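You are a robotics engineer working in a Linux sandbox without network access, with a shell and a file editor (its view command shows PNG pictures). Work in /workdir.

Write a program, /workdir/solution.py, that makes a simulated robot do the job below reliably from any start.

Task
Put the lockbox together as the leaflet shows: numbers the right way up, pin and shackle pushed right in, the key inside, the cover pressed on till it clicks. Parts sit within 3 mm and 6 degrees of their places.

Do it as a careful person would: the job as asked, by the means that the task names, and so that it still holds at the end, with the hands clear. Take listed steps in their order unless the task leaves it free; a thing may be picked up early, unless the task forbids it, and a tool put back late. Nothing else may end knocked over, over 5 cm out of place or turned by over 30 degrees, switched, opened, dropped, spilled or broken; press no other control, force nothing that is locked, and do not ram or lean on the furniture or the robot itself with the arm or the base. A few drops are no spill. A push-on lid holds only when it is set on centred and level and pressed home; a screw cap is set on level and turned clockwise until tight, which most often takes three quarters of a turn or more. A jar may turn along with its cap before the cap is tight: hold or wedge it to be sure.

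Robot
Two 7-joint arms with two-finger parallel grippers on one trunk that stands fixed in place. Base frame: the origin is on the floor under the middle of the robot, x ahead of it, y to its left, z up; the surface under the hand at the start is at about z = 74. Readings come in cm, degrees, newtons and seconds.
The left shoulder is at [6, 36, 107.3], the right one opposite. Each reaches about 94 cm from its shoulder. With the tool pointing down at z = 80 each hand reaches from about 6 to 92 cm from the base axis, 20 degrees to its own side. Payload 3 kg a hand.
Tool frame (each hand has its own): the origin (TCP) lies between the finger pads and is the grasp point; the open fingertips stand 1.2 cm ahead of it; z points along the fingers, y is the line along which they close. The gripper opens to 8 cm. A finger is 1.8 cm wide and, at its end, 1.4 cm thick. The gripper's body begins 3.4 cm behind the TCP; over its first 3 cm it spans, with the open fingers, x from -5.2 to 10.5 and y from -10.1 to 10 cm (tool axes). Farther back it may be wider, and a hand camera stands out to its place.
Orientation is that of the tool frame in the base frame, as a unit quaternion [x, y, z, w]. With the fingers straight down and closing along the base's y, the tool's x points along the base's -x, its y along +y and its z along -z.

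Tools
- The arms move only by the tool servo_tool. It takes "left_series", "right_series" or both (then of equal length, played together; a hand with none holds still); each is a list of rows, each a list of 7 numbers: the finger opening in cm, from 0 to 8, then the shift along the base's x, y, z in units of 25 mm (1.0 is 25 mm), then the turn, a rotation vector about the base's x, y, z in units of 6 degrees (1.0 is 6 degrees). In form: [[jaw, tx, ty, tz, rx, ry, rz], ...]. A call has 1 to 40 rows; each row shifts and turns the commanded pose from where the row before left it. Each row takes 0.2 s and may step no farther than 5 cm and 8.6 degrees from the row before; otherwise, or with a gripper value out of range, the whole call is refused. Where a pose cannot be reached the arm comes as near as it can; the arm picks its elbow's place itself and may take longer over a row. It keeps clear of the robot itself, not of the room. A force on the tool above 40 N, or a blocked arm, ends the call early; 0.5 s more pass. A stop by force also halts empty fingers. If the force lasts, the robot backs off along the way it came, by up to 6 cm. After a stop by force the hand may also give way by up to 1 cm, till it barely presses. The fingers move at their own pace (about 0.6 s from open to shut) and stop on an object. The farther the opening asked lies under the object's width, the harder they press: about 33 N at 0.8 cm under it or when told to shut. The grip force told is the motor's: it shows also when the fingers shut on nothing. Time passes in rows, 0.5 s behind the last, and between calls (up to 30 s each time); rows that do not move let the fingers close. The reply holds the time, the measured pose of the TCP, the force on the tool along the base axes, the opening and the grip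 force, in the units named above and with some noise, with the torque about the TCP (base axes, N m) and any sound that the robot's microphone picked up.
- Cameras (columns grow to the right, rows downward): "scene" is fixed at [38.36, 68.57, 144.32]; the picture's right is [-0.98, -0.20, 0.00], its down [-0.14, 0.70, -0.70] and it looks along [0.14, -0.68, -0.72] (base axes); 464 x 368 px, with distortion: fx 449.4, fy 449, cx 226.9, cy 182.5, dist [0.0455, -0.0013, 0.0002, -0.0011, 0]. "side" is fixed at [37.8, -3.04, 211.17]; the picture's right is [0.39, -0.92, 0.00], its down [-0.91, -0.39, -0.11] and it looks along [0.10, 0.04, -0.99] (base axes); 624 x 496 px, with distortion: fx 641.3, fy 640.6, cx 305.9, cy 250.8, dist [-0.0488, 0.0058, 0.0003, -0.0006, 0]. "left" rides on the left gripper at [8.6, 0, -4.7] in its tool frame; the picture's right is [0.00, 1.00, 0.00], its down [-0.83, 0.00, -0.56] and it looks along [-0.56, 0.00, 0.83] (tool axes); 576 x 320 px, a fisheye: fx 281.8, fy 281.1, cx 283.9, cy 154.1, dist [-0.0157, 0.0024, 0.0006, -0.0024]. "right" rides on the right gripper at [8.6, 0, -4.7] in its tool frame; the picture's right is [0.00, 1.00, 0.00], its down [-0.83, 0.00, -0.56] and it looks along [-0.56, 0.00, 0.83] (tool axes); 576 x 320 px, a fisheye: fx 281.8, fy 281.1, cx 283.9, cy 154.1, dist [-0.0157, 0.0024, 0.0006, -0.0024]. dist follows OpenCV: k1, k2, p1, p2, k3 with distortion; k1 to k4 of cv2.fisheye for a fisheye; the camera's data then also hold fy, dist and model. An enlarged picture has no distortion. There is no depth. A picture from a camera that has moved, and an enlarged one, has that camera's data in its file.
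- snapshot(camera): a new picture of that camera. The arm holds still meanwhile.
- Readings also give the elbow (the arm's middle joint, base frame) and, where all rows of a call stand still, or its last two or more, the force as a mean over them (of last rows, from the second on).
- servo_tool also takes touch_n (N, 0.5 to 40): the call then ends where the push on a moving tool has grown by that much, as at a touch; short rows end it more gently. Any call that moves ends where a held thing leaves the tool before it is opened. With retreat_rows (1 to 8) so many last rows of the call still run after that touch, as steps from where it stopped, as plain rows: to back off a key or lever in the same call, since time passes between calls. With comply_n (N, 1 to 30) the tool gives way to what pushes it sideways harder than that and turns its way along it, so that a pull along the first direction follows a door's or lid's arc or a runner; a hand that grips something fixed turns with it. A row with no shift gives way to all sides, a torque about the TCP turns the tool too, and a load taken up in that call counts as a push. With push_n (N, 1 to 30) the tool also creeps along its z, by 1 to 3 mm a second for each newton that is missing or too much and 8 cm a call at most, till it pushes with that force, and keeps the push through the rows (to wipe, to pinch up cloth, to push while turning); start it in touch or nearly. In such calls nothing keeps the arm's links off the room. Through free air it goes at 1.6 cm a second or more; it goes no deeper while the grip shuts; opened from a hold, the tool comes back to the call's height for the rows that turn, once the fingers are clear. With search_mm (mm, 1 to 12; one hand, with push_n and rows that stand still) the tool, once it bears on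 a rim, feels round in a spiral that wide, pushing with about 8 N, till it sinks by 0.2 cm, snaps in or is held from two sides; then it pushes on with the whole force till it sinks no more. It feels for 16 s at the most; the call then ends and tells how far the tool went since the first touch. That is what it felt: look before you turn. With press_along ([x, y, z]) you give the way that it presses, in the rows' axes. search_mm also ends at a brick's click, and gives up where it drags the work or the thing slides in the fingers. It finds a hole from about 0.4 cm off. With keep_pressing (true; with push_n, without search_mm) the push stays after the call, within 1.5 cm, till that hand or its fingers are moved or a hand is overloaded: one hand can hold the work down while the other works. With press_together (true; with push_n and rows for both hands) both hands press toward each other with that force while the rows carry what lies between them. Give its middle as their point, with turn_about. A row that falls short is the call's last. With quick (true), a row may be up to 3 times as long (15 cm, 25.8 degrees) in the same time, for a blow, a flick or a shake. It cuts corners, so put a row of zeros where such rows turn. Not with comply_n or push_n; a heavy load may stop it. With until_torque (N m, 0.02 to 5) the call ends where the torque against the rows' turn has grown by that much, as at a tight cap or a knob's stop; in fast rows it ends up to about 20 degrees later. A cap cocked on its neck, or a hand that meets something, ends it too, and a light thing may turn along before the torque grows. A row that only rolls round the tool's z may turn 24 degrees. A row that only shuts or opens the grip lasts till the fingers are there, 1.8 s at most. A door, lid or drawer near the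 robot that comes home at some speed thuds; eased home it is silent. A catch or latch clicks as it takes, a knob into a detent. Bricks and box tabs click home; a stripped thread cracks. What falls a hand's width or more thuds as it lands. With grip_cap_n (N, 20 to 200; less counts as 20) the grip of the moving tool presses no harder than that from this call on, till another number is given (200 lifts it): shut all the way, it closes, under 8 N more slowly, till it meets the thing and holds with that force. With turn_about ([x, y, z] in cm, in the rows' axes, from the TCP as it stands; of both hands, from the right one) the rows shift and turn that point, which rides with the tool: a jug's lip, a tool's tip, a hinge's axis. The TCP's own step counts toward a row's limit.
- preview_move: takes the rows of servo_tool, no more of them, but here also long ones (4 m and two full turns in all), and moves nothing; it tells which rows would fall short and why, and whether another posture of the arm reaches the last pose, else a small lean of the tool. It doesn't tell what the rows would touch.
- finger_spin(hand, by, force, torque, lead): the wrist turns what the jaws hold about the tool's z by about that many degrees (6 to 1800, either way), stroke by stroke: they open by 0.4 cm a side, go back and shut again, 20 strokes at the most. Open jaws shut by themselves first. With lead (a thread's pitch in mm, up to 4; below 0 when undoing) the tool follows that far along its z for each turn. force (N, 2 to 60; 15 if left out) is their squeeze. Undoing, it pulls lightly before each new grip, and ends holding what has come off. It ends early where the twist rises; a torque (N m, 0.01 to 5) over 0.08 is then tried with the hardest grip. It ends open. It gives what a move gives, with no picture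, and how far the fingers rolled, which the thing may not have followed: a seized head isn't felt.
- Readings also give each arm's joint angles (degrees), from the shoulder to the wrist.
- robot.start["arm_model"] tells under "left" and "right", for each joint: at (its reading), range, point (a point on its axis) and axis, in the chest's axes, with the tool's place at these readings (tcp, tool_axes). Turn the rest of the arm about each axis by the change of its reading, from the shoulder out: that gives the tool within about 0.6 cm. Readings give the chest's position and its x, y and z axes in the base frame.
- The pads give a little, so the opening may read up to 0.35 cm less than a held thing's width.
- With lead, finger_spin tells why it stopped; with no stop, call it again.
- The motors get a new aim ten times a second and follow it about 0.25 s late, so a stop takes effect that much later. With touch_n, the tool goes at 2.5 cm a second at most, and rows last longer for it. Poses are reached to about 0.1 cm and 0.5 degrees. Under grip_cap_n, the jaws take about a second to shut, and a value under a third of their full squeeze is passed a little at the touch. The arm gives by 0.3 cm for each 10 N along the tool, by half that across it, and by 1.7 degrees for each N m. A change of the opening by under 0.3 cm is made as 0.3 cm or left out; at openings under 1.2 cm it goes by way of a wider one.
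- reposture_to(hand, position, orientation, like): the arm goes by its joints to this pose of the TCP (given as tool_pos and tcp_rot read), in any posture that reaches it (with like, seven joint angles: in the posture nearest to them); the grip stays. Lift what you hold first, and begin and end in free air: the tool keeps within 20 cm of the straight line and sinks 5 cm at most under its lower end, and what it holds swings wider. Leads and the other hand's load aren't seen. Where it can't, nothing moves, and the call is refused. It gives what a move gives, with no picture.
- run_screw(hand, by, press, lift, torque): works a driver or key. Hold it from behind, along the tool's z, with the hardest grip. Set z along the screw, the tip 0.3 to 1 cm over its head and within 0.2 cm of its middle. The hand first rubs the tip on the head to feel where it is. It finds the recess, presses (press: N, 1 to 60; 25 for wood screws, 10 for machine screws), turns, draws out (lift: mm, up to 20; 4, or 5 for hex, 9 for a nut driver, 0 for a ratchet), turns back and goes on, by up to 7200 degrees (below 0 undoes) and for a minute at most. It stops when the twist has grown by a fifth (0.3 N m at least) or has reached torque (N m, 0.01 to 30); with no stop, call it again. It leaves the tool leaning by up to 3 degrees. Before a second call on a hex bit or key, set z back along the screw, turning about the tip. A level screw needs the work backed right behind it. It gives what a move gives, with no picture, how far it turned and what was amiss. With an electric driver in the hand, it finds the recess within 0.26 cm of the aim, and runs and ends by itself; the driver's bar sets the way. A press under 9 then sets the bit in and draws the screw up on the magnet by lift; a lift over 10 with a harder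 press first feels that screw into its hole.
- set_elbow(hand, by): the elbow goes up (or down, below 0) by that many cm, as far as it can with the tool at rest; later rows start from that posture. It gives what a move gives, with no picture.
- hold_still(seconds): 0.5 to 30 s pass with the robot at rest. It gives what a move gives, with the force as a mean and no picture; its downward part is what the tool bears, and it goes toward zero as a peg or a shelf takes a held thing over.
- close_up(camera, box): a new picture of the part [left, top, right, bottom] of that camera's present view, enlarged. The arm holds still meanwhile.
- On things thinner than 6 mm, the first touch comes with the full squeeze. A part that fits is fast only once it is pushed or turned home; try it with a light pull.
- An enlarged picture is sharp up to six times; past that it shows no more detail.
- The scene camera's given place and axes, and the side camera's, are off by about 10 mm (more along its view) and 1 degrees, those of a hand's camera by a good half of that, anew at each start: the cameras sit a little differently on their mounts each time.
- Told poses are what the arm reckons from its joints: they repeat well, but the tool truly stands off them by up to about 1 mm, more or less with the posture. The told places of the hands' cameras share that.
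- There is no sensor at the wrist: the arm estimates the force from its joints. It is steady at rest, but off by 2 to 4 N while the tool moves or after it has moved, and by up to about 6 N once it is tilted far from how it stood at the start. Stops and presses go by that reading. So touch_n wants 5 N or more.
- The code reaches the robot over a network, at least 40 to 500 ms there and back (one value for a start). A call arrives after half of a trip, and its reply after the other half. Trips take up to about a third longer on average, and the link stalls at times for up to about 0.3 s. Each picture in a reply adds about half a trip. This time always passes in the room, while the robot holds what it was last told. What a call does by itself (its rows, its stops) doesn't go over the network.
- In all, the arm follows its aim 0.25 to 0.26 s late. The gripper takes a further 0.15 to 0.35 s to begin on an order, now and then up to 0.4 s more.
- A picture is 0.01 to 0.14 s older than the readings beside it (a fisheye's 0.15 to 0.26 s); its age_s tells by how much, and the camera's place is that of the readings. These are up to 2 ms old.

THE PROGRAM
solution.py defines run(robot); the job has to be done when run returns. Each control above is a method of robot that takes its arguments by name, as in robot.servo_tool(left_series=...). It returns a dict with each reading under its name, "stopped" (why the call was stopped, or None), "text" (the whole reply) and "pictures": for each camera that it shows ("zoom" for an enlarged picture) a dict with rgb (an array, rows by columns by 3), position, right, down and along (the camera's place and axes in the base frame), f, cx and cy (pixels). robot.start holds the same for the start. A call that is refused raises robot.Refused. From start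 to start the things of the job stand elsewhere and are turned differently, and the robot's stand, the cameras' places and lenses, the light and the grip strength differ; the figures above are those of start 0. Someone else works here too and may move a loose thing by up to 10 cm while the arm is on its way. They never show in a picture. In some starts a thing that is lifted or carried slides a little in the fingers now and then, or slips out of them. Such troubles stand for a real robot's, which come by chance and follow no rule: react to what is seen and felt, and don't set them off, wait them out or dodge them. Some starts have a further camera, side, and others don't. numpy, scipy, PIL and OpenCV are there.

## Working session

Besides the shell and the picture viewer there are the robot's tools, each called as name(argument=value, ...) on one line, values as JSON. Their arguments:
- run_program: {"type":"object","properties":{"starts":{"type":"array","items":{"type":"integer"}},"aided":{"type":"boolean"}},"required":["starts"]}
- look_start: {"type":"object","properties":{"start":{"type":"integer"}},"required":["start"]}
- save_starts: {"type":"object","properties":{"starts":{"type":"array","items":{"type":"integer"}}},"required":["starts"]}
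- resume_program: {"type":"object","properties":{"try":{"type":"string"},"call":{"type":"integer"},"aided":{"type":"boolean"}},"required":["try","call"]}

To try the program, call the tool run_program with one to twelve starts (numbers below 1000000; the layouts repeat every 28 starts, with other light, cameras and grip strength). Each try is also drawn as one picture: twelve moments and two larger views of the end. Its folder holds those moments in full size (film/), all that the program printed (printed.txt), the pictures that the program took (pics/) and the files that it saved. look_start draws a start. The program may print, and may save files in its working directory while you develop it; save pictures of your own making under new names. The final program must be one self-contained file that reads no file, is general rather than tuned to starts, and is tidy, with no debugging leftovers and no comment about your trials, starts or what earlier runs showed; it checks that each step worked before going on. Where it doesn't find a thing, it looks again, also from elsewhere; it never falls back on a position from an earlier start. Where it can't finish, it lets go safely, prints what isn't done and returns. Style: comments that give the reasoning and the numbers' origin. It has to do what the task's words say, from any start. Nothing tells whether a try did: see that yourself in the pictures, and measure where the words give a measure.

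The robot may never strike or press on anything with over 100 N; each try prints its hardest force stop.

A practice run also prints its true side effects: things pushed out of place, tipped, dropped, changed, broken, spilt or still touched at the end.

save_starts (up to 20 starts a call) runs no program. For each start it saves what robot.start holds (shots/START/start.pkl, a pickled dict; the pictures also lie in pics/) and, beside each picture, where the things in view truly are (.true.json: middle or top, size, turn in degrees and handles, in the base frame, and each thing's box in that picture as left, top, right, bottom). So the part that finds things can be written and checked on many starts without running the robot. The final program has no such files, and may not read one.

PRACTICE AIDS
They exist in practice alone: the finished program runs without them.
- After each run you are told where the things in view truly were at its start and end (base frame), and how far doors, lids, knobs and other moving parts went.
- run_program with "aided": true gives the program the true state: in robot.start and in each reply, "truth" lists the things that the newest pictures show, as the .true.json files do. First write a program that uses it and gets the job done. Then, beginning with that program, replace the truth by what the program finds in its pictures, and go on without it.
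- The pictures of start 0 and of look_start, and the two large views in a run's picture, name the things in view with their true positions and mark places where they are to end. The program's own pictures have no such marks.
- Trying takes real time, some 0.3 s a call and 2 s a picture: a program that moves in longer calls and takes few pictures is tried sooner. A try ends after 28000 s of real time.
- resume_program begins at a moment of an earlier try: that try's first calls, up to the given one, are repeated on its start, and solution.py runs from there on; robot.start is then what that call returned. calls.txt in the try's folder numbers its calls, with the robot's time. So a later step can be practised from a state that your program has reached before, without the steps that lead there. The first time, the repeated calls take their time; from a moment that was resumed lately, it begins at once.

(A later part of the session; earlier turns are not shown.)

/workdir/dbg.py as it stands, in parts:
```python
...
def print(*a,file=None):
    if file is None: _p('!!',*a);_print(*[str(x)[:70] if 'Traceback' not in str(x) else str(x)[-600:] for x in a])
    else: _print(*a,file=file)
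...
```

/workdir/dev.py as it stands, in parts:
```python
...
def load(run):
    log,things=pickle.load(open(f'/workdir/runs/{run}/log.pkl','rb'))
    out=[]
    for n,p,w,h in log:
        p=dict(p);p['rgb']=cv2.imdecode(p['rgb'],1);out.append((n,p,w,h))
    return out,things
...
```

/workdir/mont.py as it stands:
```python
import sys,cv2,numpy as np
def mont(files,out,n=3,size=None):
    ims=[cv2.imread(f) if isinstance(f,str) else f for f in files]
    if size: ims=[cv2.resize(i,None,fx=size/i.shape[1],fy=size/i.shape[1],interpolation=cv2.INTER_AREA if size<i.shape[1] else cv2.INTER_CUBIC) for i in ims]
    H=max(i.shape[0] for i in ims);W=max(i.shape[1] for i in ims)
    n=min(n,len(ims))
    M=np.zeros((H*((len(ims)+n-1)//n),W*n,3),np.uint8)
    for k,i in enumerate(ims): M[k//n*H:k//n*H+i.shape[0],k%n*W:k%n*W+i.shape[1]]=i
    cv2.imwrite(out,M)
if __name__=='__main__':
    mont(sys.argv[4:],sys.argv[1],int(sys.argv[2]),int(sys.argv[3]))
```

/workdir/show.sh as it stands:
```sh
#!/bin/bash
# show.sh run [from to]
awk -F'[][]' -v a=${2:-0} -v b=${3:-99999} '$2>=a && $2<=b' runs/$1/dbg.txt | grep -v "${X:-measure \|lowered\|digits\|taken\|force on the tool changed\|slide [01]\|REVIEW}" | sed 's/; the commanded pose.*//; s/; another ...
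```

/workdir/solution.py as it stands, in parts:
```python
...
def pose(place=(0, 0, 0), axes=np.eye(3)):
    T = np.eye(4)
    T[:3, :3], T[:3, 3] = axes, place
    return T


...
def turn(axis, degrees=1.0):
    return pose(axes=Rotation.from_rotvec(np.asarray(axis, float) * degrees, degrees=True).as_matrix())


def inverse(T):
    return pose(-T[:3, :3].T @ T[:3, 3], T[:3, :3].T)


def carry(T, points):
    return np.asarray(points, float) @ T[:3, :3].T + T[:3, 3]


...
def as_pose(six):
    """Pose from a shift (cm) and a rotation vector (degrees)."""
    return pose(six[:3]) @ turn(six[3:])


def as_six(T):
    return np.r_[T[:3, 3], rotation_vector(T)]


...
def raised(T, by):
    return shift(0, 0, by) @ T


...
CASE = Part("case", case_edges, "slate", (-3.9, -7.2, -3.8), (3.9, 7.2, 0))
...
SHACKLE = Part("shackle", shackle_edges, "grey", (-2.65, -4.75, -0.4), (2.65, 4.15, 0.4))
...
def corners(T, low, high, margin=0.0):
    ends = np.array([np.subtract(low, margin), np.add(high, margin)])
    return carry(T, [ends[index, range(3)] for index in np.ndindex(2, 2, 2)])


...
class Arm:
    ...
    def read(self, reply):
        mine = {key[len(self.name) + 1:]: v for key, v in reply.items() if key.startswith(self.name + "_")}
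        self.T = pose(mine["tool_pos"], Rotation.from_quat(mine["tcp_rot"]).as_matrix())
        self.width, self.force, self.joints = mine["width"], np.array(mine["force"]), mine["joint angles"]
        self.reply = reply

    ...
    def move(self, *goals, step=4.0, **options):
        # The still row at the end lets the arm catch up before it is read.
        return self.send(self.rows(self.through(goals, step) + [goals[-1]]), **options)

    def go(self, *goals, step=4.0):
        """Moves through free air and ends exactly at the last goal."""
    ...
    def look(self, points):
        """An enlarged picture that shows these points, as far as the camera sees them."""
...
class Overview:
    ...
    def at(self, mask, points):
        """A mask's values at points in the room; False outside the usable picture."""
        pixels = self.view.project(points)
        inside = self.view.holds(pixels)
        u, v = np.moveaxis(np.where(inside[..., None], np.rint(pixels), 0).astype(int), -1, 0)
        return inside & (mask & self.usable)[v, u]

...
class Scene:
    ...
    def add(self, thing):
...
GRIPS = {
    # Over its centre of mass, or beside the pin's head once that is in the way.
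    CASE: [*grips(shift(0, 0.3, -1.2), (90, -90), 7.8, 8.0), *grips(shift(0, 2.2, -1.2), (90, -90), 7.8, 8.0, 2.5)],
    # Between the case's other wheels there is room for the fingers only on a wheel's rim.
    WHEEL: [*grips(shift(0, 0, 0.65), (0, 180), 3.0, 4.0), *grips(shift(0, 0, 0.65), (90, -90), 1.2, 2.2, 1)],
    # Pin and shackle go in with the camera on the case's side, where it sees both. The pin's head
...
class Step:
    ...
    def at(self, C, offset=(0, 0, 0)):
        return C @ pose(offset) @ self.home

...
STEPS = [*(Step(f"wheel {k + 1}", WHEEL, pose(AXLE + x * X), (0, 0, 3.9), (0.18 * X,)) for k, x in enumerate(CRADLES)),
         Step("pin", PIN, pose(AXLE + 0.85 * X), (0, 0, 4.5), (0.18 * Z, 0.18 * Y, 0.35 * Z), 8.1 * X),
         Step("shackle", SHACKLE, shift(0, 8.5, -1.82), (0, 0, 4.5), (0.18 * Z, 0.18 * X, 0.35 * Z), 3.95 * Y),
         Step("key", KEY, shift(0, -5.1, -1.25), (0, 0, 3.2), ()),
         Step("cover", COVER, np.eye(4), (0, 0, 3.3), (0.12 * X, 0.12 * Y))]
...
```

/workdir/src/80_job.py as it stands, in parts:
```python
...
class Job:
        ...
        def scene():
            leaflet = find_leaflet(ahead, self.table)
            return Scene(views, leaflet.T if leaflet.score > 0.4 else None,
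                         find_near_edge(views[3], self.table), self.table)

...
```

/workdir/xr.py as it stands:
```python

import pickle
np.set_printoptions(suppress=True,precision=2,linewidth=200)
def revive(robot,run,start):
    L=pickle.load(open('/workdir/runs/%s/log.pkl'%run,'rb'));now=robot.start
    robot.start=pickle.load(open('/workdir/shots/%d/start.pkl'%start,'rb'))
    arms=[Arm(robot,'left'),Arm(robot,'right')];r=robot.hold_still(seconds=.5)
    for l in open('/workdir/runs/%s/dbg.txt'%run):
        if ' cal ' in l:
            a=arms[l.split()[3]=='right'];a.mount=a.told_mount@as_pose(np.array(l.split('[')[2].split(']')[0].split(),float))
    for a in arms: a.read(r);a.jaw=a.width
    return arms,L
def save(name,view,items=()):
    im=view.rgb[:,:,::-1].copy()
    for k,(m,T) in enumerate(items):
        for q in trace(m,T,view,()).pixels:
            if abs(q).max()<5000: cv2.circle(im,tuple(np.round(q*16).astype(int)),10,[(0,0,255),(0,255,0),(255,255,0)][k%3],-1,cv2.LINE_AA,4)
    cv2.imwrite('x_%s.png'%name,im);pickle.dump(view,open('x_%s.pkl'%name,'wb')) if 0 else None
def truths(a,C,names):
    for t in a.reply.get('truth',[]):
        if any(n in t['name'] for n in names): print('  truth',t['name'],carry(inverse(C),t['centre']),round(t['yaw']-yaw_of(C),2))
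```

View /workdir/v/m.png

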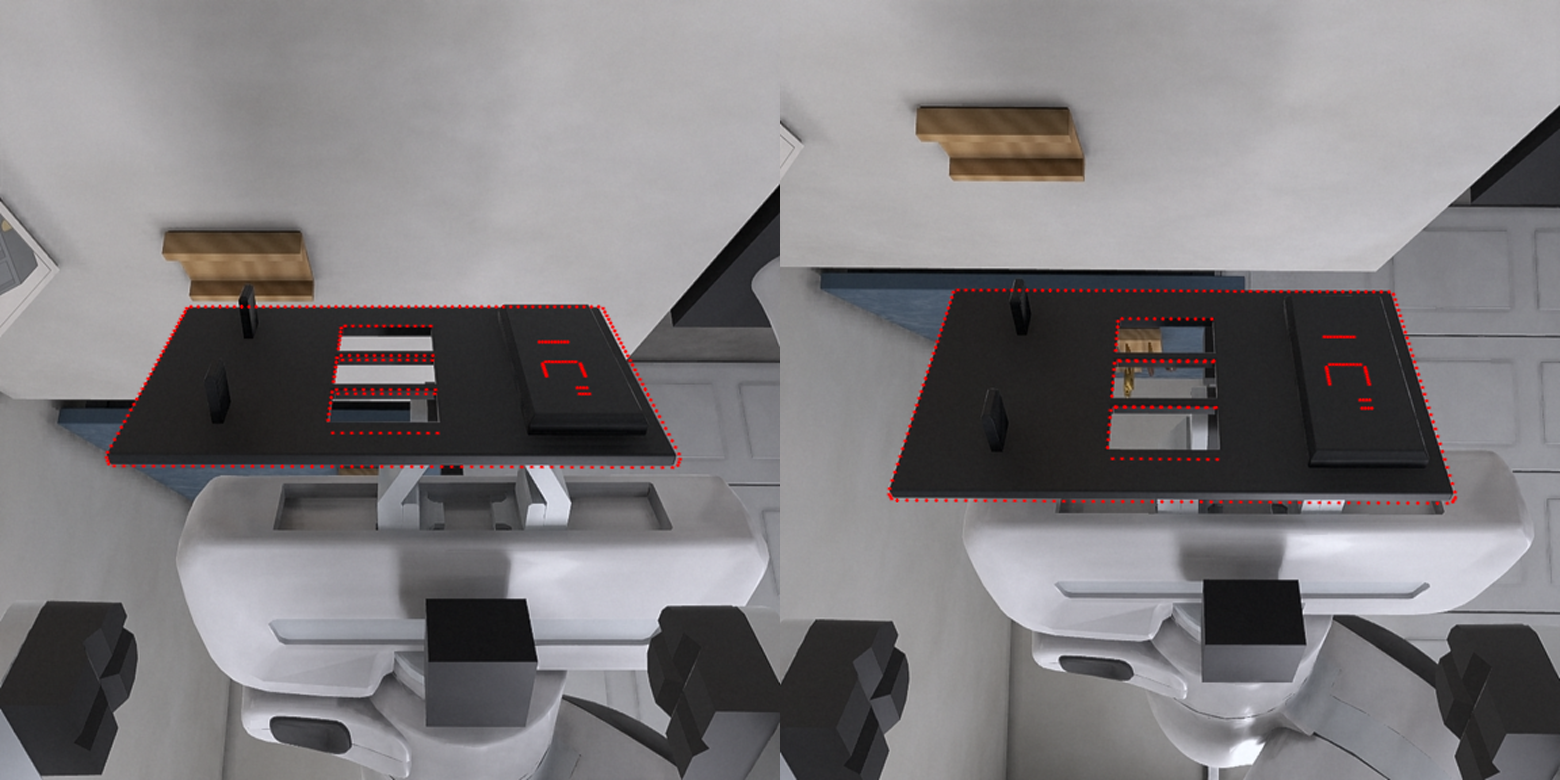

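```bash
cd /workdir; grep "measure cover\|review cover" runs/034_start2/dbg.txt | tail -22 | cut -c1-100; X="measure \|digits\|taken\|force on the tool changed\|REVIEW" ./show.sh 034_start5 | grep -n "" | sed -n '/PLAN shackle/,$p' | head -60
```

```text
[342] 482s   measure cover 0.91 [ 0.03  0.14 -0.17 -0.26 -0.64 -0.01]
[346] 486s   measure cover 0.91 [-0.06  0.03  0.04 -0.49 -0.28 -0.17]
[441] 612s   measure cover 0.53 [-0.16 -0.34 -0.9   1.97 15.66  0.14]
[441] 612s   measure cover 0.35 [  0.41  -0.85   0.14  12.26 -19.09   0.47]
[441] 612s   measure cover 0.35 [  0.8    0.06  -0.12 -13.59   0.25  -0.2 ]
[441] 612s   review cover False 
[446] 617s   review cover False 
[451] 626s   review cover False 
[460] 643s   measure cover 0.88 [ 0.05 -0.04 -0.    0.61 -0.46  0.19]
[462] 645s   measure cover 0.89 [-0.04 -0.03  0.01 -0.13 -0.07  0.09]
[529] 744s   measure cover 0.72 [ 0.07  0.01 -0.03  0.02 -0.21  0.17]
[529] 744s   measure cover 0.53 [  1.    -0.27   0.58  12.1  -10.22   2.7 ]
[529] 744s   measure cover 0.48 [-0.91 -0.16 -0.67 -2.12  1.49 -0.53]
[529] 744s   review cover False 
[534] 749s   review cover True [ 0.07  0.    0.02 -0.09  0.75  0.12]
91:[603] 769s PLAN shackle : shackle at [ 88.5 -23.4] -74, right arm, cost 3.4 (grip 2 lean 23) -> [ 58. -10.] -74
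92:[616] 787s   lowered [ 0.    0.06 -0.04] [ 1.3 -0.9  0.7] rows left None
93:[622] 802s   lowered [ 0.03 -0.03  0.04] [-0.6  0.4  1.9] rows left None
94:[626] 808s PLAN shackle : shackle at [ 58. -10.] -74, left arm, cost 0.5 (grip 0 lean 0) 
95:[631] 816s   unwound right [-9.5, -48.9, -10.8, 164.7, -9.1, 64.0, -12.7]
96:[635] 822s !! the shackle isn't where it was seen; looking again
97:[677] 869s   review shackle False 
98:[683] 873s   review shackle False 
99:[689] 880s   review shackle False 
100:[689] 880s SURVEY case(44.3 0.1 -166) cover(76.9 26.4 -85) key(76.5 11.7 47) shackle(58.1 -10.0 -73)
101:[689] 880s PLAN shackle : shackle at [ 58.1 -10. ] -73, left arm, cost 0.5 (grip 0 lean 0) 
102:[705] 905s   lowered [ 0.01 -0.06 -0.03] [ 1.5 -1.1 -1.4] rows left None
103:[714] 916s   held shackle 0.95 [ 0.03 -0.01 -0.01  0.1  -0.44  0.02]
104:[719] 922s   lowered [-0.01  0.04  0.07] [-0.3  0.  -3.2] rows left None
105:[724] 928s   slide 1.00 0.80
106:[724] 928s   slide_home False [ 0.08  3.29  0.14  0.46 -0.22 -0.24] [ 1.3 -5.7 -1.1]
107:[732] 936s   held shackle 0.56 [-0.13 -0.06  0.19  0.2  -2.16  0.26]
108:[736] 942s   lowered [ 0.05 -0.03 -0.04] [ 0.9 -1.2 -3.2] rows left None
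109:[740] 944s    stop stopped in row 8 (left hand): the held thing left the tool
110:[740] 946s !! the left hand has lost what it held; looking again
111:[782] 996s   review shackle False [-0.99  4.15 -2.38 -2.99  0.55  5.97]
112:[788] 1000s   review shackle False [-0.69  4.17 -2.38 -3.    0.27  2.99]
113:[794] 1007s   review shackle False [-0.82  3.91 -2.21 -4.49  0.41  4.48]
114:[794] 1007s SURVEY case(43.9 1.2 -165) shackle(47.7 -10.6 -161) cover(76.7 26.3 -86) key(76.4 11.7 47)
115:[794] 1007s PLAN shackle : none
116:[794] 1007s !! there is no way to get at the shackle; looking again
117:[839] 1060s   review shackle False [-0.98  4.05 -2.37 -2.99  0.55  5.97]
118:[845] 1064s   review shackle False [-0.93  3.66 -1.76 -2.99  0.55  5.97]
119:[849] 1074s   unwound right [-9.5, -48.6, -10.7, 164.4, -8.9, 64.2, -12.4]
120:[855] 1080s   review shackle False [-0.83  4.02 -2.07 -2.99  0.41  4.48]
121:[855] 1080s SURVEY case(43.9 1.3 -165) shackle(47.7 -10.7 -161) cover(76.7 26.3 -86) key(76.4 11.7 47)
122:[855] 1080s PLAN shackle : none
123:[855] 1080s !! there is no way to get at the shackle; looking again
124:[886] 1116s   unwound left [-8.8, -49.2, -11.4, 164.7, -9.6, 64.1, -12.1]
125:[901] 1135s   review shackle False [-0.98  4.   -2.38  0.01  0.55  5.97]
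126:[907] 1139s   review shackle False [-0.92  3.61 -1.79  0.01  0.55  5.97]
127:[913] 1146s   review shackle False [-0.83  4.02 -2.07 -2.99  0.41  4.48]
128:[913] 1146s SURVEY case(43.9 1.3 -165) shackle(47.7 -10.6 -161) cover(76.3 26.3 -86) key(76.3 11.8 47)
129:[913] 1146s PLAN shackle : none
130:[913] 1146s !! there is no way to get at the shackle; looking again
131:[956] 1197s   review shackle False [-0.91  3.51 -1.58 -4.49  0.55  5.97]
132:[960] 1199s   review shackle False [-0.92  3.61 -1.79  0.01  0.55  5.97]
133:[966] 1206s   review shackle False [-0.82  3.91 -2.21 -4.49  0.41  4.48]
134:[966] 1206s SURVEY case(43.9 1.2 -165) shackle(47.8 -10.6 -161) cover(76.7 26.3 -85) key(76.5 11.8 48)
135:[966] 1206s PLAN shackle : none
136:[966] 1206s !! there is no way to get at the shackle; looking again
137:[998] 1242s   unwound left [-9.3, -49.0, -10.9, 164.7, -9.2, 63.9, -12.2]
138:[1013] 1261s   review shackle False [-0.99  4.15 -2.38 -2.99  0.55  5.97]
139:[1019] 1265s   review shackle False [-0.69  4.17 -2.38 -3.    0.27  2.99]
140:[1024] 1276s   unwound right [-9.3, -49.1, -11.0, 164.7, -9.1, 64.0, -12.6]
141:[1029] 1282s   review shackle False [-0.83  4.02 -2.07 -2.99  0.41  4.48]
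142:[1029] 1282s SURVEY case(43.9 1.2 -165) shackle(47.7 -10.7 -161) cover(76.7 26.3 -86) key(76.4 11.7 47)
143:[1029] 1282s PLAN shackle : none
144:[1029] 1282s !! there is no way to get at the shackle; looking again
145:[1075] 1336s   review shackle False [-0.97  3.9  -2.38  0.01  0.55  5.97]
146:[1081] 1340s   review shackle False [-0.92  3.61 -1.79  0.01  0.55  5.97]
147:[1086] 1345s   review shackle False [-0.83  4.02 -2.07 -2.99  0.41  4.48]
148:[1086] 1345s SURVEY case(43.9 1.3 -165) shackle(47.8 -10.7 -161) cover(76.8 26.3 -86) key(76.4 11.7 47)
149:[1086] 1345s PLAN shackle : none
150:[1086] 1345s !! there is no way to get at the shackle; looking again
```

```bash
cd /workdir; cat > exp.py <<'E'
def run(robot):
    (a,b),L=revive(robot,'034_start5',5);a.jaw=4.1
    H=[e for e in L if e['call']==714][0];G=inverse(H['out'])@H['corr'][0];C=[e for e in L if e['call']==715][0]['out']
    print('G',as_six(G));G=GRIPS[SHACKLE][0].G@inverse(as_pose(as_six(inverse(G)@GRIPS[SHACKLE][0].G)*(1,1,0,0,0,1)));print('G',as_six(G))
    step=STEPS[4]
    def tr():
        v=a.look(corners(C,CASE.low,CASE.high,4));a.read(robot.hold_still(seconds=.5))
        t={t['name']:t for t in a.reply['truth']};c=t['lockbox case'];Ct=pose(np.add(c['centre'],(0,0,1.9)))@turn(Z,c['yaw'])
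        s=t.get('steel shackle');print('   case vs est',as_six(inverse(C)@Ct)[[0,1,2,5]],'shackle true',carry(inverse(Ct),s['centre']),round(s['yaw']-c['yaw'],2),'size',s['size'],'est',as_six(inverse(Ct)@a.T@inverse(G)),'F',a.force@C[:3,:3])
        return Ct,v
    a.go(raised(step.at(C,step.way)@G,3),step=1.5);a.go(step.at(C,step.way)@G,step=.5);Ct,v=tr();save('start',v,[(SHACKLE.edges,a.T@inverse(G))])
    # view from the side with the other hand
    for dz in (0,-.15,-.3,.15):
        C=pose((*Ct[:2,3],C[2,3]),Ct[:3,:3]);print('dz',dz)
        S=raised(step.at(C,step.way)@G,dz);a.go(S,step=.3);tr()
        a.move(pose(-1.3*C[:3,1])@S,step=.2);Ct,v=tr();save('push%d'%(dz*100),v,[(SHACKLE.edges,a.T@inverse(G))])
        a.move(pose(1.4*C[:3,1])@a.T,step=.3);Ct,v=tr()
E
cat src/[0-7]*.py xr.py exp.py > solution.py
```

```text
(no output)
```

resume_program(try="034_start5", call=715, aided=true)

```text
start 5: the program ran to its end; ended at 965 s after 49 calls; force stops 0; side effects: lockbox shackle is still touched; picture: runs/036_start5/film.png
truly, at the start (base frame, cm): lockbox case middle [63.2, 16.8, 75.9], turned 180.0 degrees; number wheel middle [61.5, -28.3, 75.5], turned -144.0 degrees; number wheel middle [78.0, -9.3, 75.5], turned 82.0 degrees; number wheel middle [62.1, 5.2, 75.5], turned 179.0 degrees; axle pin middle [52.2, -30.5, 74.5], turned -78.0 degrees; steel shackle middle [88.1, -23.4, 76.2], turned -75.0 degrees; door key middle [76.3, 11.7, 74.5], turned 48.0 degrees; lockbox cover middle [76.6, 26.3, 76.5], turned -86.0 degrees; wheel holder middle [71.0, -20.0, 74.8], turned -90.0 degrees; cover rest block middle [76.6, 26.3, 75.2], turned -86.0 degrees; shackle block middle [86.8, -23.8, 74.9], turned -75.0 degrees
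truly, at the end (base frame, cm): lockbox case middle [43.6, 1.9, 75.9], turned -165.0 degrees; number wheel middle [45.5, 2.1, 76.8], turned -165.0 degrees; number wheel middle [42.0, 1.2, 76.8], turned -165.0 degrees; number wheel middle [43.7, 1.7, 76.8], turned -165.0 degrees; axle pin middle [42.9, 1.4, 76.9], turned -165.0 degrees; steel shackle middle [47.1, -10.6, 76.0], turned -166.0 degrees; door key middle [76.3, 11.7, 74.5], turned 48.0 degrees; lockbox cover middle [76.6, 26.3, 76.5], turned -86.0 degrees; wheel holder middle [71.0, -20.0, 74.8], turned -90.0 degrees; shackle block middle [86.8, -23.8, 74.9], turned -75.0 degrees
G [  -0.01    1.23    0.86  127.04 -126.99    0.37]
G [  -0.01    1.23    0.9  -127.3   127.25    0.  ]
   case vs est [-0.1  -0.02 -0.03  0.13] shackle true [ 0.09 12.35 -2.  ] 0.0 size [5.7, 9.0, 1.0] est [ 0.12 12.47 -1.82 -0.14  0.18 -0.05] F [-0.17  0.14 -3.2 ]
dz 0
   case vs est [ 0.    0.   -0.03  0.  ] shackle true [-0.1  12.39 -1.8 ] 0.0 size [5.7, 9.0, 1.0] est [-0.05 12.52 -1.7  -0.14  0.18 -0.05] F [-0.8  -0.32 -3.3 ]
   case vs est [ 0.1  -0.44 -0.03  1.  ] shackle true [ 0.03 11.69 -1.8 ] -2.0 size [5.7, 9.0, 1.0] est [ 0.1  11.79 -1.67  0.57  0.01 -1.12] F [-1.46  7.37 -3.6 ]
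   case vs est [ 0.1  -0.44 -0.03  1.  ] shackle true [ 0.12 12.81 -2.  ] -1.0 size [5.7, 9.0, 1.0] est [ 0.09 12.88 -1.8   0.39 -0.13 -0.8 ] F [-1.89  0.27 -3.  ]
dz -0.15
   case vs est [ 0.    0.   -0.03  0.  ] shackle true [ 0.01 12.42 -2.1 ] 0.0 size [5.7, 9.0, 1.0] est [ 0.   12.49 -1.92  0.39 -0.13  0.18] F [-0.34 -0.12 -3.6 ]
   case vs est [-0.01 -0.41 -0.03  0.  ] shackle true [ 0.05 11.79 -2.  ] -1.0 size [5.7, 9.0, 1.0] est [ 0.03 11.85 -1.77  0.05 -0.25 -0.32] F [-1.31  5.53 -2.6 ]
   case vs est [-0.01 -0.41 -0.03  0.  ] shackle true [ 0.02 12.83 -2.1 ] -1.0 size [5.7, 9.0, 1.0] est [ 0.02 12.95 -1.91 -0.11 -0.23 -0.32] F [-0.21 -0.77 -3.3 ]
dz -0.3
   case vs est [ 0.    0.   -0.03  0.  ] shackle true [ 0.01 12.42 -2.3 ] 0.0 size [5.7, 9.0, 1.0] est [ 0.   12.49 -2.1  -0.14  0.18  0.18] F [-0.94  0.36 -3.7 ]
   case vs est [-0.03 -0.51 -0.03  0.  ] shackle true [ 0.05 11.79 -2.2 ] -1.0 size [5.7, 9.0, 1.0] est [ 0.12 11.83 -1.99  0.04  0.32 -0.07] F [-0.03  5.29 -1.4 ]
   case vs est [-0.03 -0.51 -0.03  0.  ] shackle true [ 0.02 12.83 -2.3 ] 0.0 size [5.7, 9.0, 1.0] est [ 0.03 12.96 -2.12 -0.14  0.18 -0.07] F [ 0.12  0.07 -3.8 ]
dz 0.15
   case vs est [ 0.    0.   -0.03  0.  ] shackle true [-0.01 12.32 -1.8 ] 0.0 size [5.7, 9.0, 1.0] est [-0.01 12.46 -1.63  0.14 -0.18 -0.07] F [ 0.15  0.17 -3.7 ]
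   case vs est [ 0.12 -0.34 -0.03  0.  ] shackle true [-0.19 11.65 -1.7 ] -1.0 size [5.7, 9.0, 1.0] est [-0.1  11.72 -1.48  0.3  -0.2  -0.07] F [-1.06  4.94 -3.5 ]
   case vs est [ 0.09 -0.44 -0.03  0.  ] shackle true [-0.15 12.98 -1.8 ] -1.0 size [5.7, 9.0, 1.0] est [-0.1  13.06 -1.61  0.14 -0.18 -0.07] F [-0.45 -0.5  -3.3 ]
```

```bash
cd /workdir; python3 mont.py v/m.png 2 780 runs/036_start5/x_start.png runs/036_start5/x_push15.png runs/034_start5/n714_held.jpg runs/034_start5/n732_held.jpg
```

```text
(no output)
```

View /workdir/v/m.png

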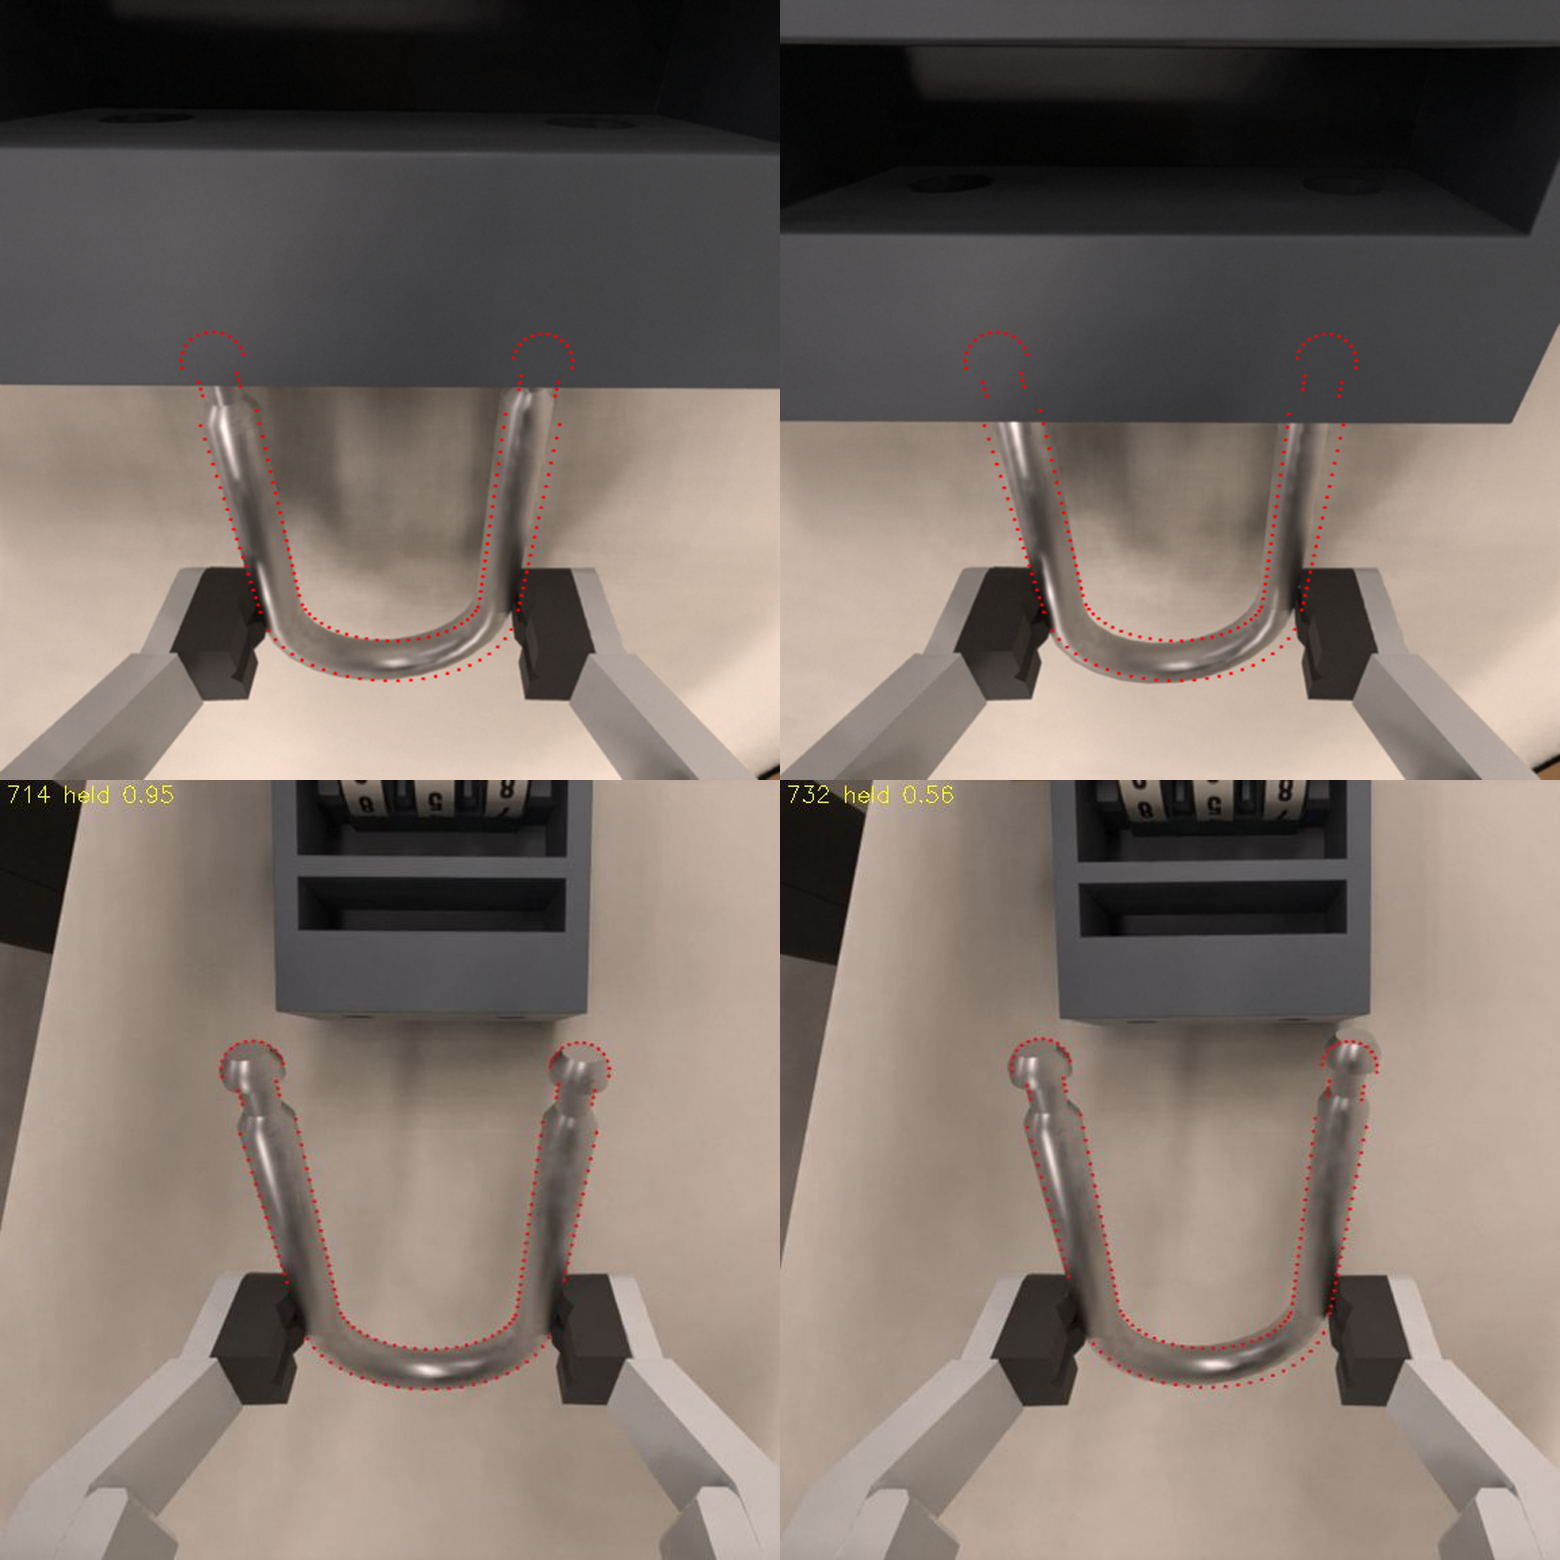

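```bash
cd /workdir; python3 - <<'E'
import json,glob
t=json.load(open(glob.glob('shots/2/pics/*scene.true.json')[0]))
for x in (t if isinstance(t,list) else t['things']): print({k:v for k,v in x.items() if k!='box'})
E
python3 mont.py v/m.png 3 520 runs/034_start2/n260_shackle.jpg runs/034_start2/n264_shackle.jpg runs/034_start2/n275_held.jpg runs/034_start5/n635_shackle.jpg runs/034_start2/n226_pin.jpg runs/034_start2/n236_held.jpg
```

```text
{'name': 'lockbox case', 'centre': [64.4, 7.2, 75.9], 'size': [7.8, 14.4, 3.8], 'yaw': -59.0, 'tilt': 0, 'foot_top_z': [74.0, 77.8]}
{'name': 'number wheel', 'centre': [37.1, 3.4, 75.5], 'size': [1.2, 3.1, 3.1], 'yaw': -150.0, 'tilt': 0, 'foot_top_z': [74.0, 77.1]}
{'name': 'number wheel', 'centre': [50.9, 9.8, 75.5], 'size': [1.2, 3.1, 3.1], 'yaw': -157.0, 'tilt': 0, 'foot_top_z': [74.0, 77.1]}
{'name': 'number wheel', 'centre': [41.7, -15.0, 75.5], 'size': [1.2, 3.1, 3.1], 'yaw': 178.0, 'tilt': 0, 'foot_top_z': [74.0, 77.1]}
{'name': 'axle pin', 'centre': [54.8, -28.9, 74.5], 'size': [9.1, 1.3, 1.3], 'yaw': 93.0, 'tilt': 26, 'foot_top_z': [73.4, 75.6]}
{'name': 'steel shackle', 'centre': [70.5, -12.2, 76.2], 'size': [5.7, 9.0, 1.0], 'yaw': -99.0, 'tilt': 0, 'foot_top_z': [75.7, 76.8]}
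{'name': 'door key', 'centre': [50.3, 16.5, 74.5], 'size': [5.6, 2.6, 1.0], 'yaw': 67.0, 'tilt': 0, 'foot_top_z': [74.0, 75.0]}
{'name': 'lockbox cover', 'centre': [63.4, 20.9, 75.2], 'size': [7.8, 14.4, 3.1], 'yaw': 79.0, 'tilt': 5, 'foot_top_z': [73.0, 77.3]}
{'name': 'cover rest block', 'centre': [62.0, 34.0, 75.2], 'size': [9.2, 12.0, 2.4], 'yaw': -90.0, 'tilt': 0, 'foot_top_z': [74.0, 76.4]}
{'name': 'wheel holder', 'centre': [56.0, -10.0, 74.8], 'size': [14.0, 9.6, 1.6], 'yaw': -90.0, 'tilt': 0, 'foot_top_z': [74.0, 75.6]}
{'name': 'shackle block', 'centre': [69.2, -12.0, 74.9], 'size': [7.2, 6.8, 1.8], 'yaw': -99.0, 'tilt': 0, 'foot_top_z': [74.0, 75.8]}
{'name': 'leaflet', 'centre': [88.7, 14.2, 87.3], 'size': [42.0, 19.3, 26.5], 'yaw': -93.0, 'tilt': 0, 'foot_top_z': [74.0, 100.5]}
```

View /workdir/v/m.png

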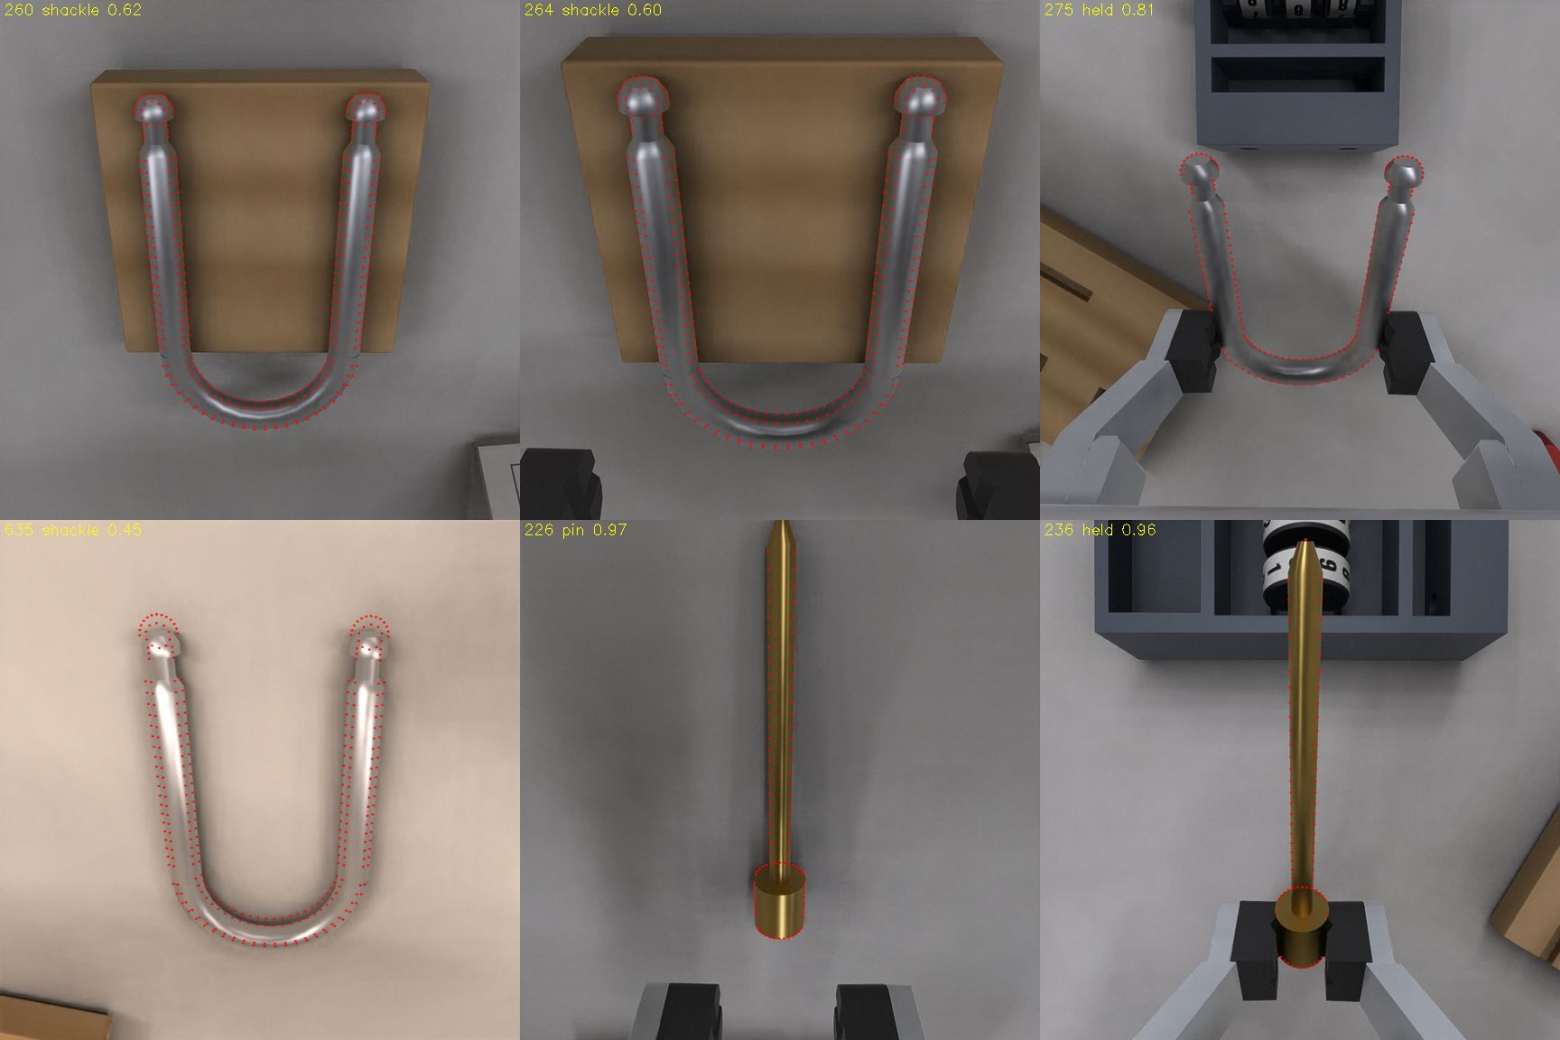

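```bash
cd /workdir; X="measure \|digits\|taken\|force on the tool changed\|REVIEW\|unwound" W=130 ./show.sh 034_start5 0 603 | sed 's/rows left None//' | tail -75
```

```text
[148] 183s PLAN wheel 1 : wheel at [ 61.6 -28.3] 36, right arm, cost 0.1 (grip 0 lean 0) 
[155] 194s PLAN wheel 1 : wheel at [ 61.5 -28.2] -143, right arm, cost 0.1 (grip 0 lean 0) 
[161] 202s   lowered [-0.02 -0.04 -0.  ] [0.2 0.3 1.3] 
[170] 215s   held wheel 0.78 [ 0.18  0.   -0.28 -0.03  7.11 -0.55]
[175] 221s   lowered [0.03 0.02 1.21] [1.1 0.6 0.4] 
[181] 227s   held wheel 0.78 [ 0.    0.   -0.01 -0.   -0.2  -0.23]
[186] 234s   lowered [0.12 0.08 0.3 ] [ 1.  -0.5  1.2] 
[194] 242s   held wheel 0.82 [ 0.28  0.    0.04 -0.    1.35 -0.19]
[199] 248s   lowered [0.02 0.06 1.5 ] [ 0.6 -0.2  1.1] 
[202] 252s !! the wheel 1 doesn't go in; looking again
[207] 263s   lowered [-0.02 -0.07  0.32] [ 0.6 -0.5  2.1] 
[260] 324s   review wheel 1 False 
[261] 324s   review wheel 2 False 
[262] 324s   review wheel 3 False 
[268] 328s   review wheel 1 False 
[269] 328s   review wheel 2 False 
[270] 328s   review wheel 3 False 
[276] 334s   review wheel 1 False 
[277] 334s   review wheel 2 False 
[278] 334s   review wheel 3 False 
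[278] 334s SURVEY case(44.2 -0.0 -166) cover(76.9 26.4 -85) key(76.4 11.8 47) pin(52.2 -30.5 -78) shackle(84.7 -24.4 105) wheel(62
[278] 334s PLAN wheel 1 : case at [44.2 -0. ] -166, left arm, cost 0.0 (grip 0 lean 0) -> [44.  0.] -31
[295] 361s   lowered [-0.06  0.01  2.37] [ 0.7 -0.8 -2.3] 
[295] 361s !! the fingers were stopped on their way to the case; looking again
[338] 410s   review wheel 1 False 
[339] 410s   review wheel 2 False 
[340] 410s   review wheel 3 False 
[346] 415s   review wheel 1 False 
[347] 415s   review wheel 2 False 
[348] 415s   review wheel 3 False 
[359] 432s   review wheel 1 False 
[360] 432s   review wheel 2 False 
[361] 432s   review wheel 3 False 
[361] 432s SURVEY case(44.2 -0.0 -166) cover(76.7 26.3 -85) key(76.4 11.7 47) pin(52.2 -30.6 -78) shackle(88.5 -23.4 -74) wheel(62
[361] 432s PLAN wheel 1 : wheel at [ 61.9 -28.1] 35, right arm, cost 0.1 (grip 0 lean 0) 
[365] 443s PLAN wheel 1 : wheel at [ 61.9 -28. ] -144, right arm, cost 0.1 (grip 0 lean 0) 
[371] 451s   lowered [-0.03  0.03  0.01] [0.2 0.7 1.2] 
[380] 463s   held wheel 0.70 [ 0.01 -0.   -0.01  0.   -0.64  0.09]
[384] 469s   lowered [ 0.03 -0.   -0.04] [-1.1  0.6  1. ] 
[394] 484s   review wheel 1 True 
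[394] 484s PLAN wheel 2 : wheel at [62.1  5.2] 0, left arm, cost 0.2 (grip 0 lean 0) 
[402] 499s PLAN wheel 2 : wheel at [62.1  5.2] 179, left arm, cost 0.2 (grip 0 lean 0) 
[414] 514s   lowered [-0.   -0.01  0.02] [ 0.5 -0.1 -2.8] 
[418] 518s    stop stopped in row 6 (left hand): the held thing left the tool
[418] 519s !! the left hand has lost what it held; looking again
[464] 575s   review wheel 2 False 
[465] 575s   review wheel 3 False 
[471] 579s   review wheel 2 False 
[472] 579s   review wheel 3 False 
[477] 584s   review wheel 2 False 
[478] 584s   review wheel 3 False 
[478] 584s SURVEY case(44.1 -0.0 -166) cover(76.7 26.3 -85) key(76.4 11.8 49) pin(52.2 -30.6 -77) shackle(88.5 -23.4 -74) wheel(77
[478] 584s PLAN wheel 2 : wheel at [54.8  3.6] 2, left arm, cost 0.1 (grip 0 lean 0) 
[487] 602s PLAN wheel 2 : wheel at [54.8  3.5] 2, left arm, cost 0.1 (grip 0 lean 0) 
[495] 611s   lowered [-0.01 -0.08 -0.08] [-1.  -0.7 -2.5] 
[502] 622s   held wheel 0.58 [ 0.07  0.01 -0.01 -0.   -0.62 -0.04]
[507] 629s   lowered [-0.01  0.05  0.03] [ 0.4 -0.6 -2.4] 
[518] 649s   review wheel 2 True 
[518] 649s PLAN wheel 3 : wheel at [77.9 -9.3] 80, right arm, cost 0.5 (grip 0 lean 0) 
[527] 665s PLAN wheel 3 : wheel at [78.  -9.3] 82, right arm, cost 0.5 (grip 0 lean 0) 
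[533] 672s   lowered [ 0.03 -0.03 -0.01] [-0.5  0.   0.7] 
[540] 683s   held wheel 0.61 [-0.1  -0.01  0.    0.   -0.35 -0.36]
[545] 691s   lowered [ 0.02  0.04 -0.  ] [-0.7 -1.2  0.7] 
[554] 700s   review wheel 3 True 
[554] 700s PLAN pin : pin at [ 52.2 -30.6] -77, right arm, cost 0.2 (grip 0 lean 0) 
[568] 721s   lowered [-0.06 -0.    0.05] [-0.3  0.   1.7] 
[577] 737s   held pin 0.92 [ 0.08 -0.01 -0.02  0.   -0.39  0.45]
[582] 744s   lowered [-0.04  0.02 -0.01] [0.  0.4 0.5] 
[587] 749s   slide 1.00 -0.00
[589] 752s   slide 1.00 -0.10
[591] 755s   slide 1.00 -0.05
[593] 759s   slide 0.94 0.30
[593] 759s   slide_home True [-0.04 -0.15  0.02 -0.01 -0.41  0.04] [-3.2 -2.7  0.5]
[603] 769s   review pin True [-0.05 -0.    0.07 -0.    1.27 -0.  ]
[603] 769s PLAN shackle : shackle at [ 88.5 -23.4] -74, right arm, cost 3.4 (grip 2 lean 23) -> [ 58. -10.] -74
```

```bash
cd /workdir; ls runs/034_start5/n1[6-9]* runs/034_start5/n2[89]*; python3 mont.py v/m.png 3 520 runs/034_start5/n170_held.jpg runs/034_start5/n171_case.jpg runs/034_start5/n194_held.jpg runs/034_start5/n380_held.jpg runs/034_start5/n2[89]*case.jpg; grep "^\[\(1[6-9].\|2[89].\)\].*measure" runs/034_start5/dbg.txt
```

```text
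runs/034_start5/n170_held.jpg
runs/034_start5/n171_case.jpg
runs/034_start5/n181_held.jpg
runs/034_start5/n182_case.jpg
runs/034_start5/n194_held.jpg
runs/034_start5/n195_case.jpg
runs/034_start5/n287_case.jpg
runs/034_start5/n291_case.jpg
[171] 215s   measure case 1.00 [-0.02 -0.02 -0.01 -0.17]
[182] 227s   measure case 1.00 [ 0.02 -0.01 -0.03 -0.11]
[195] 242s   measure case 1.00 [-0.02 -0.    0.    0.06]
[287] 353s   measure case 1.00 [ 0.12 -0.03  0.02 -0.11]
[291] 356s   measure case 1.00 [ 0.02 -0.    0.04  0.05]
```

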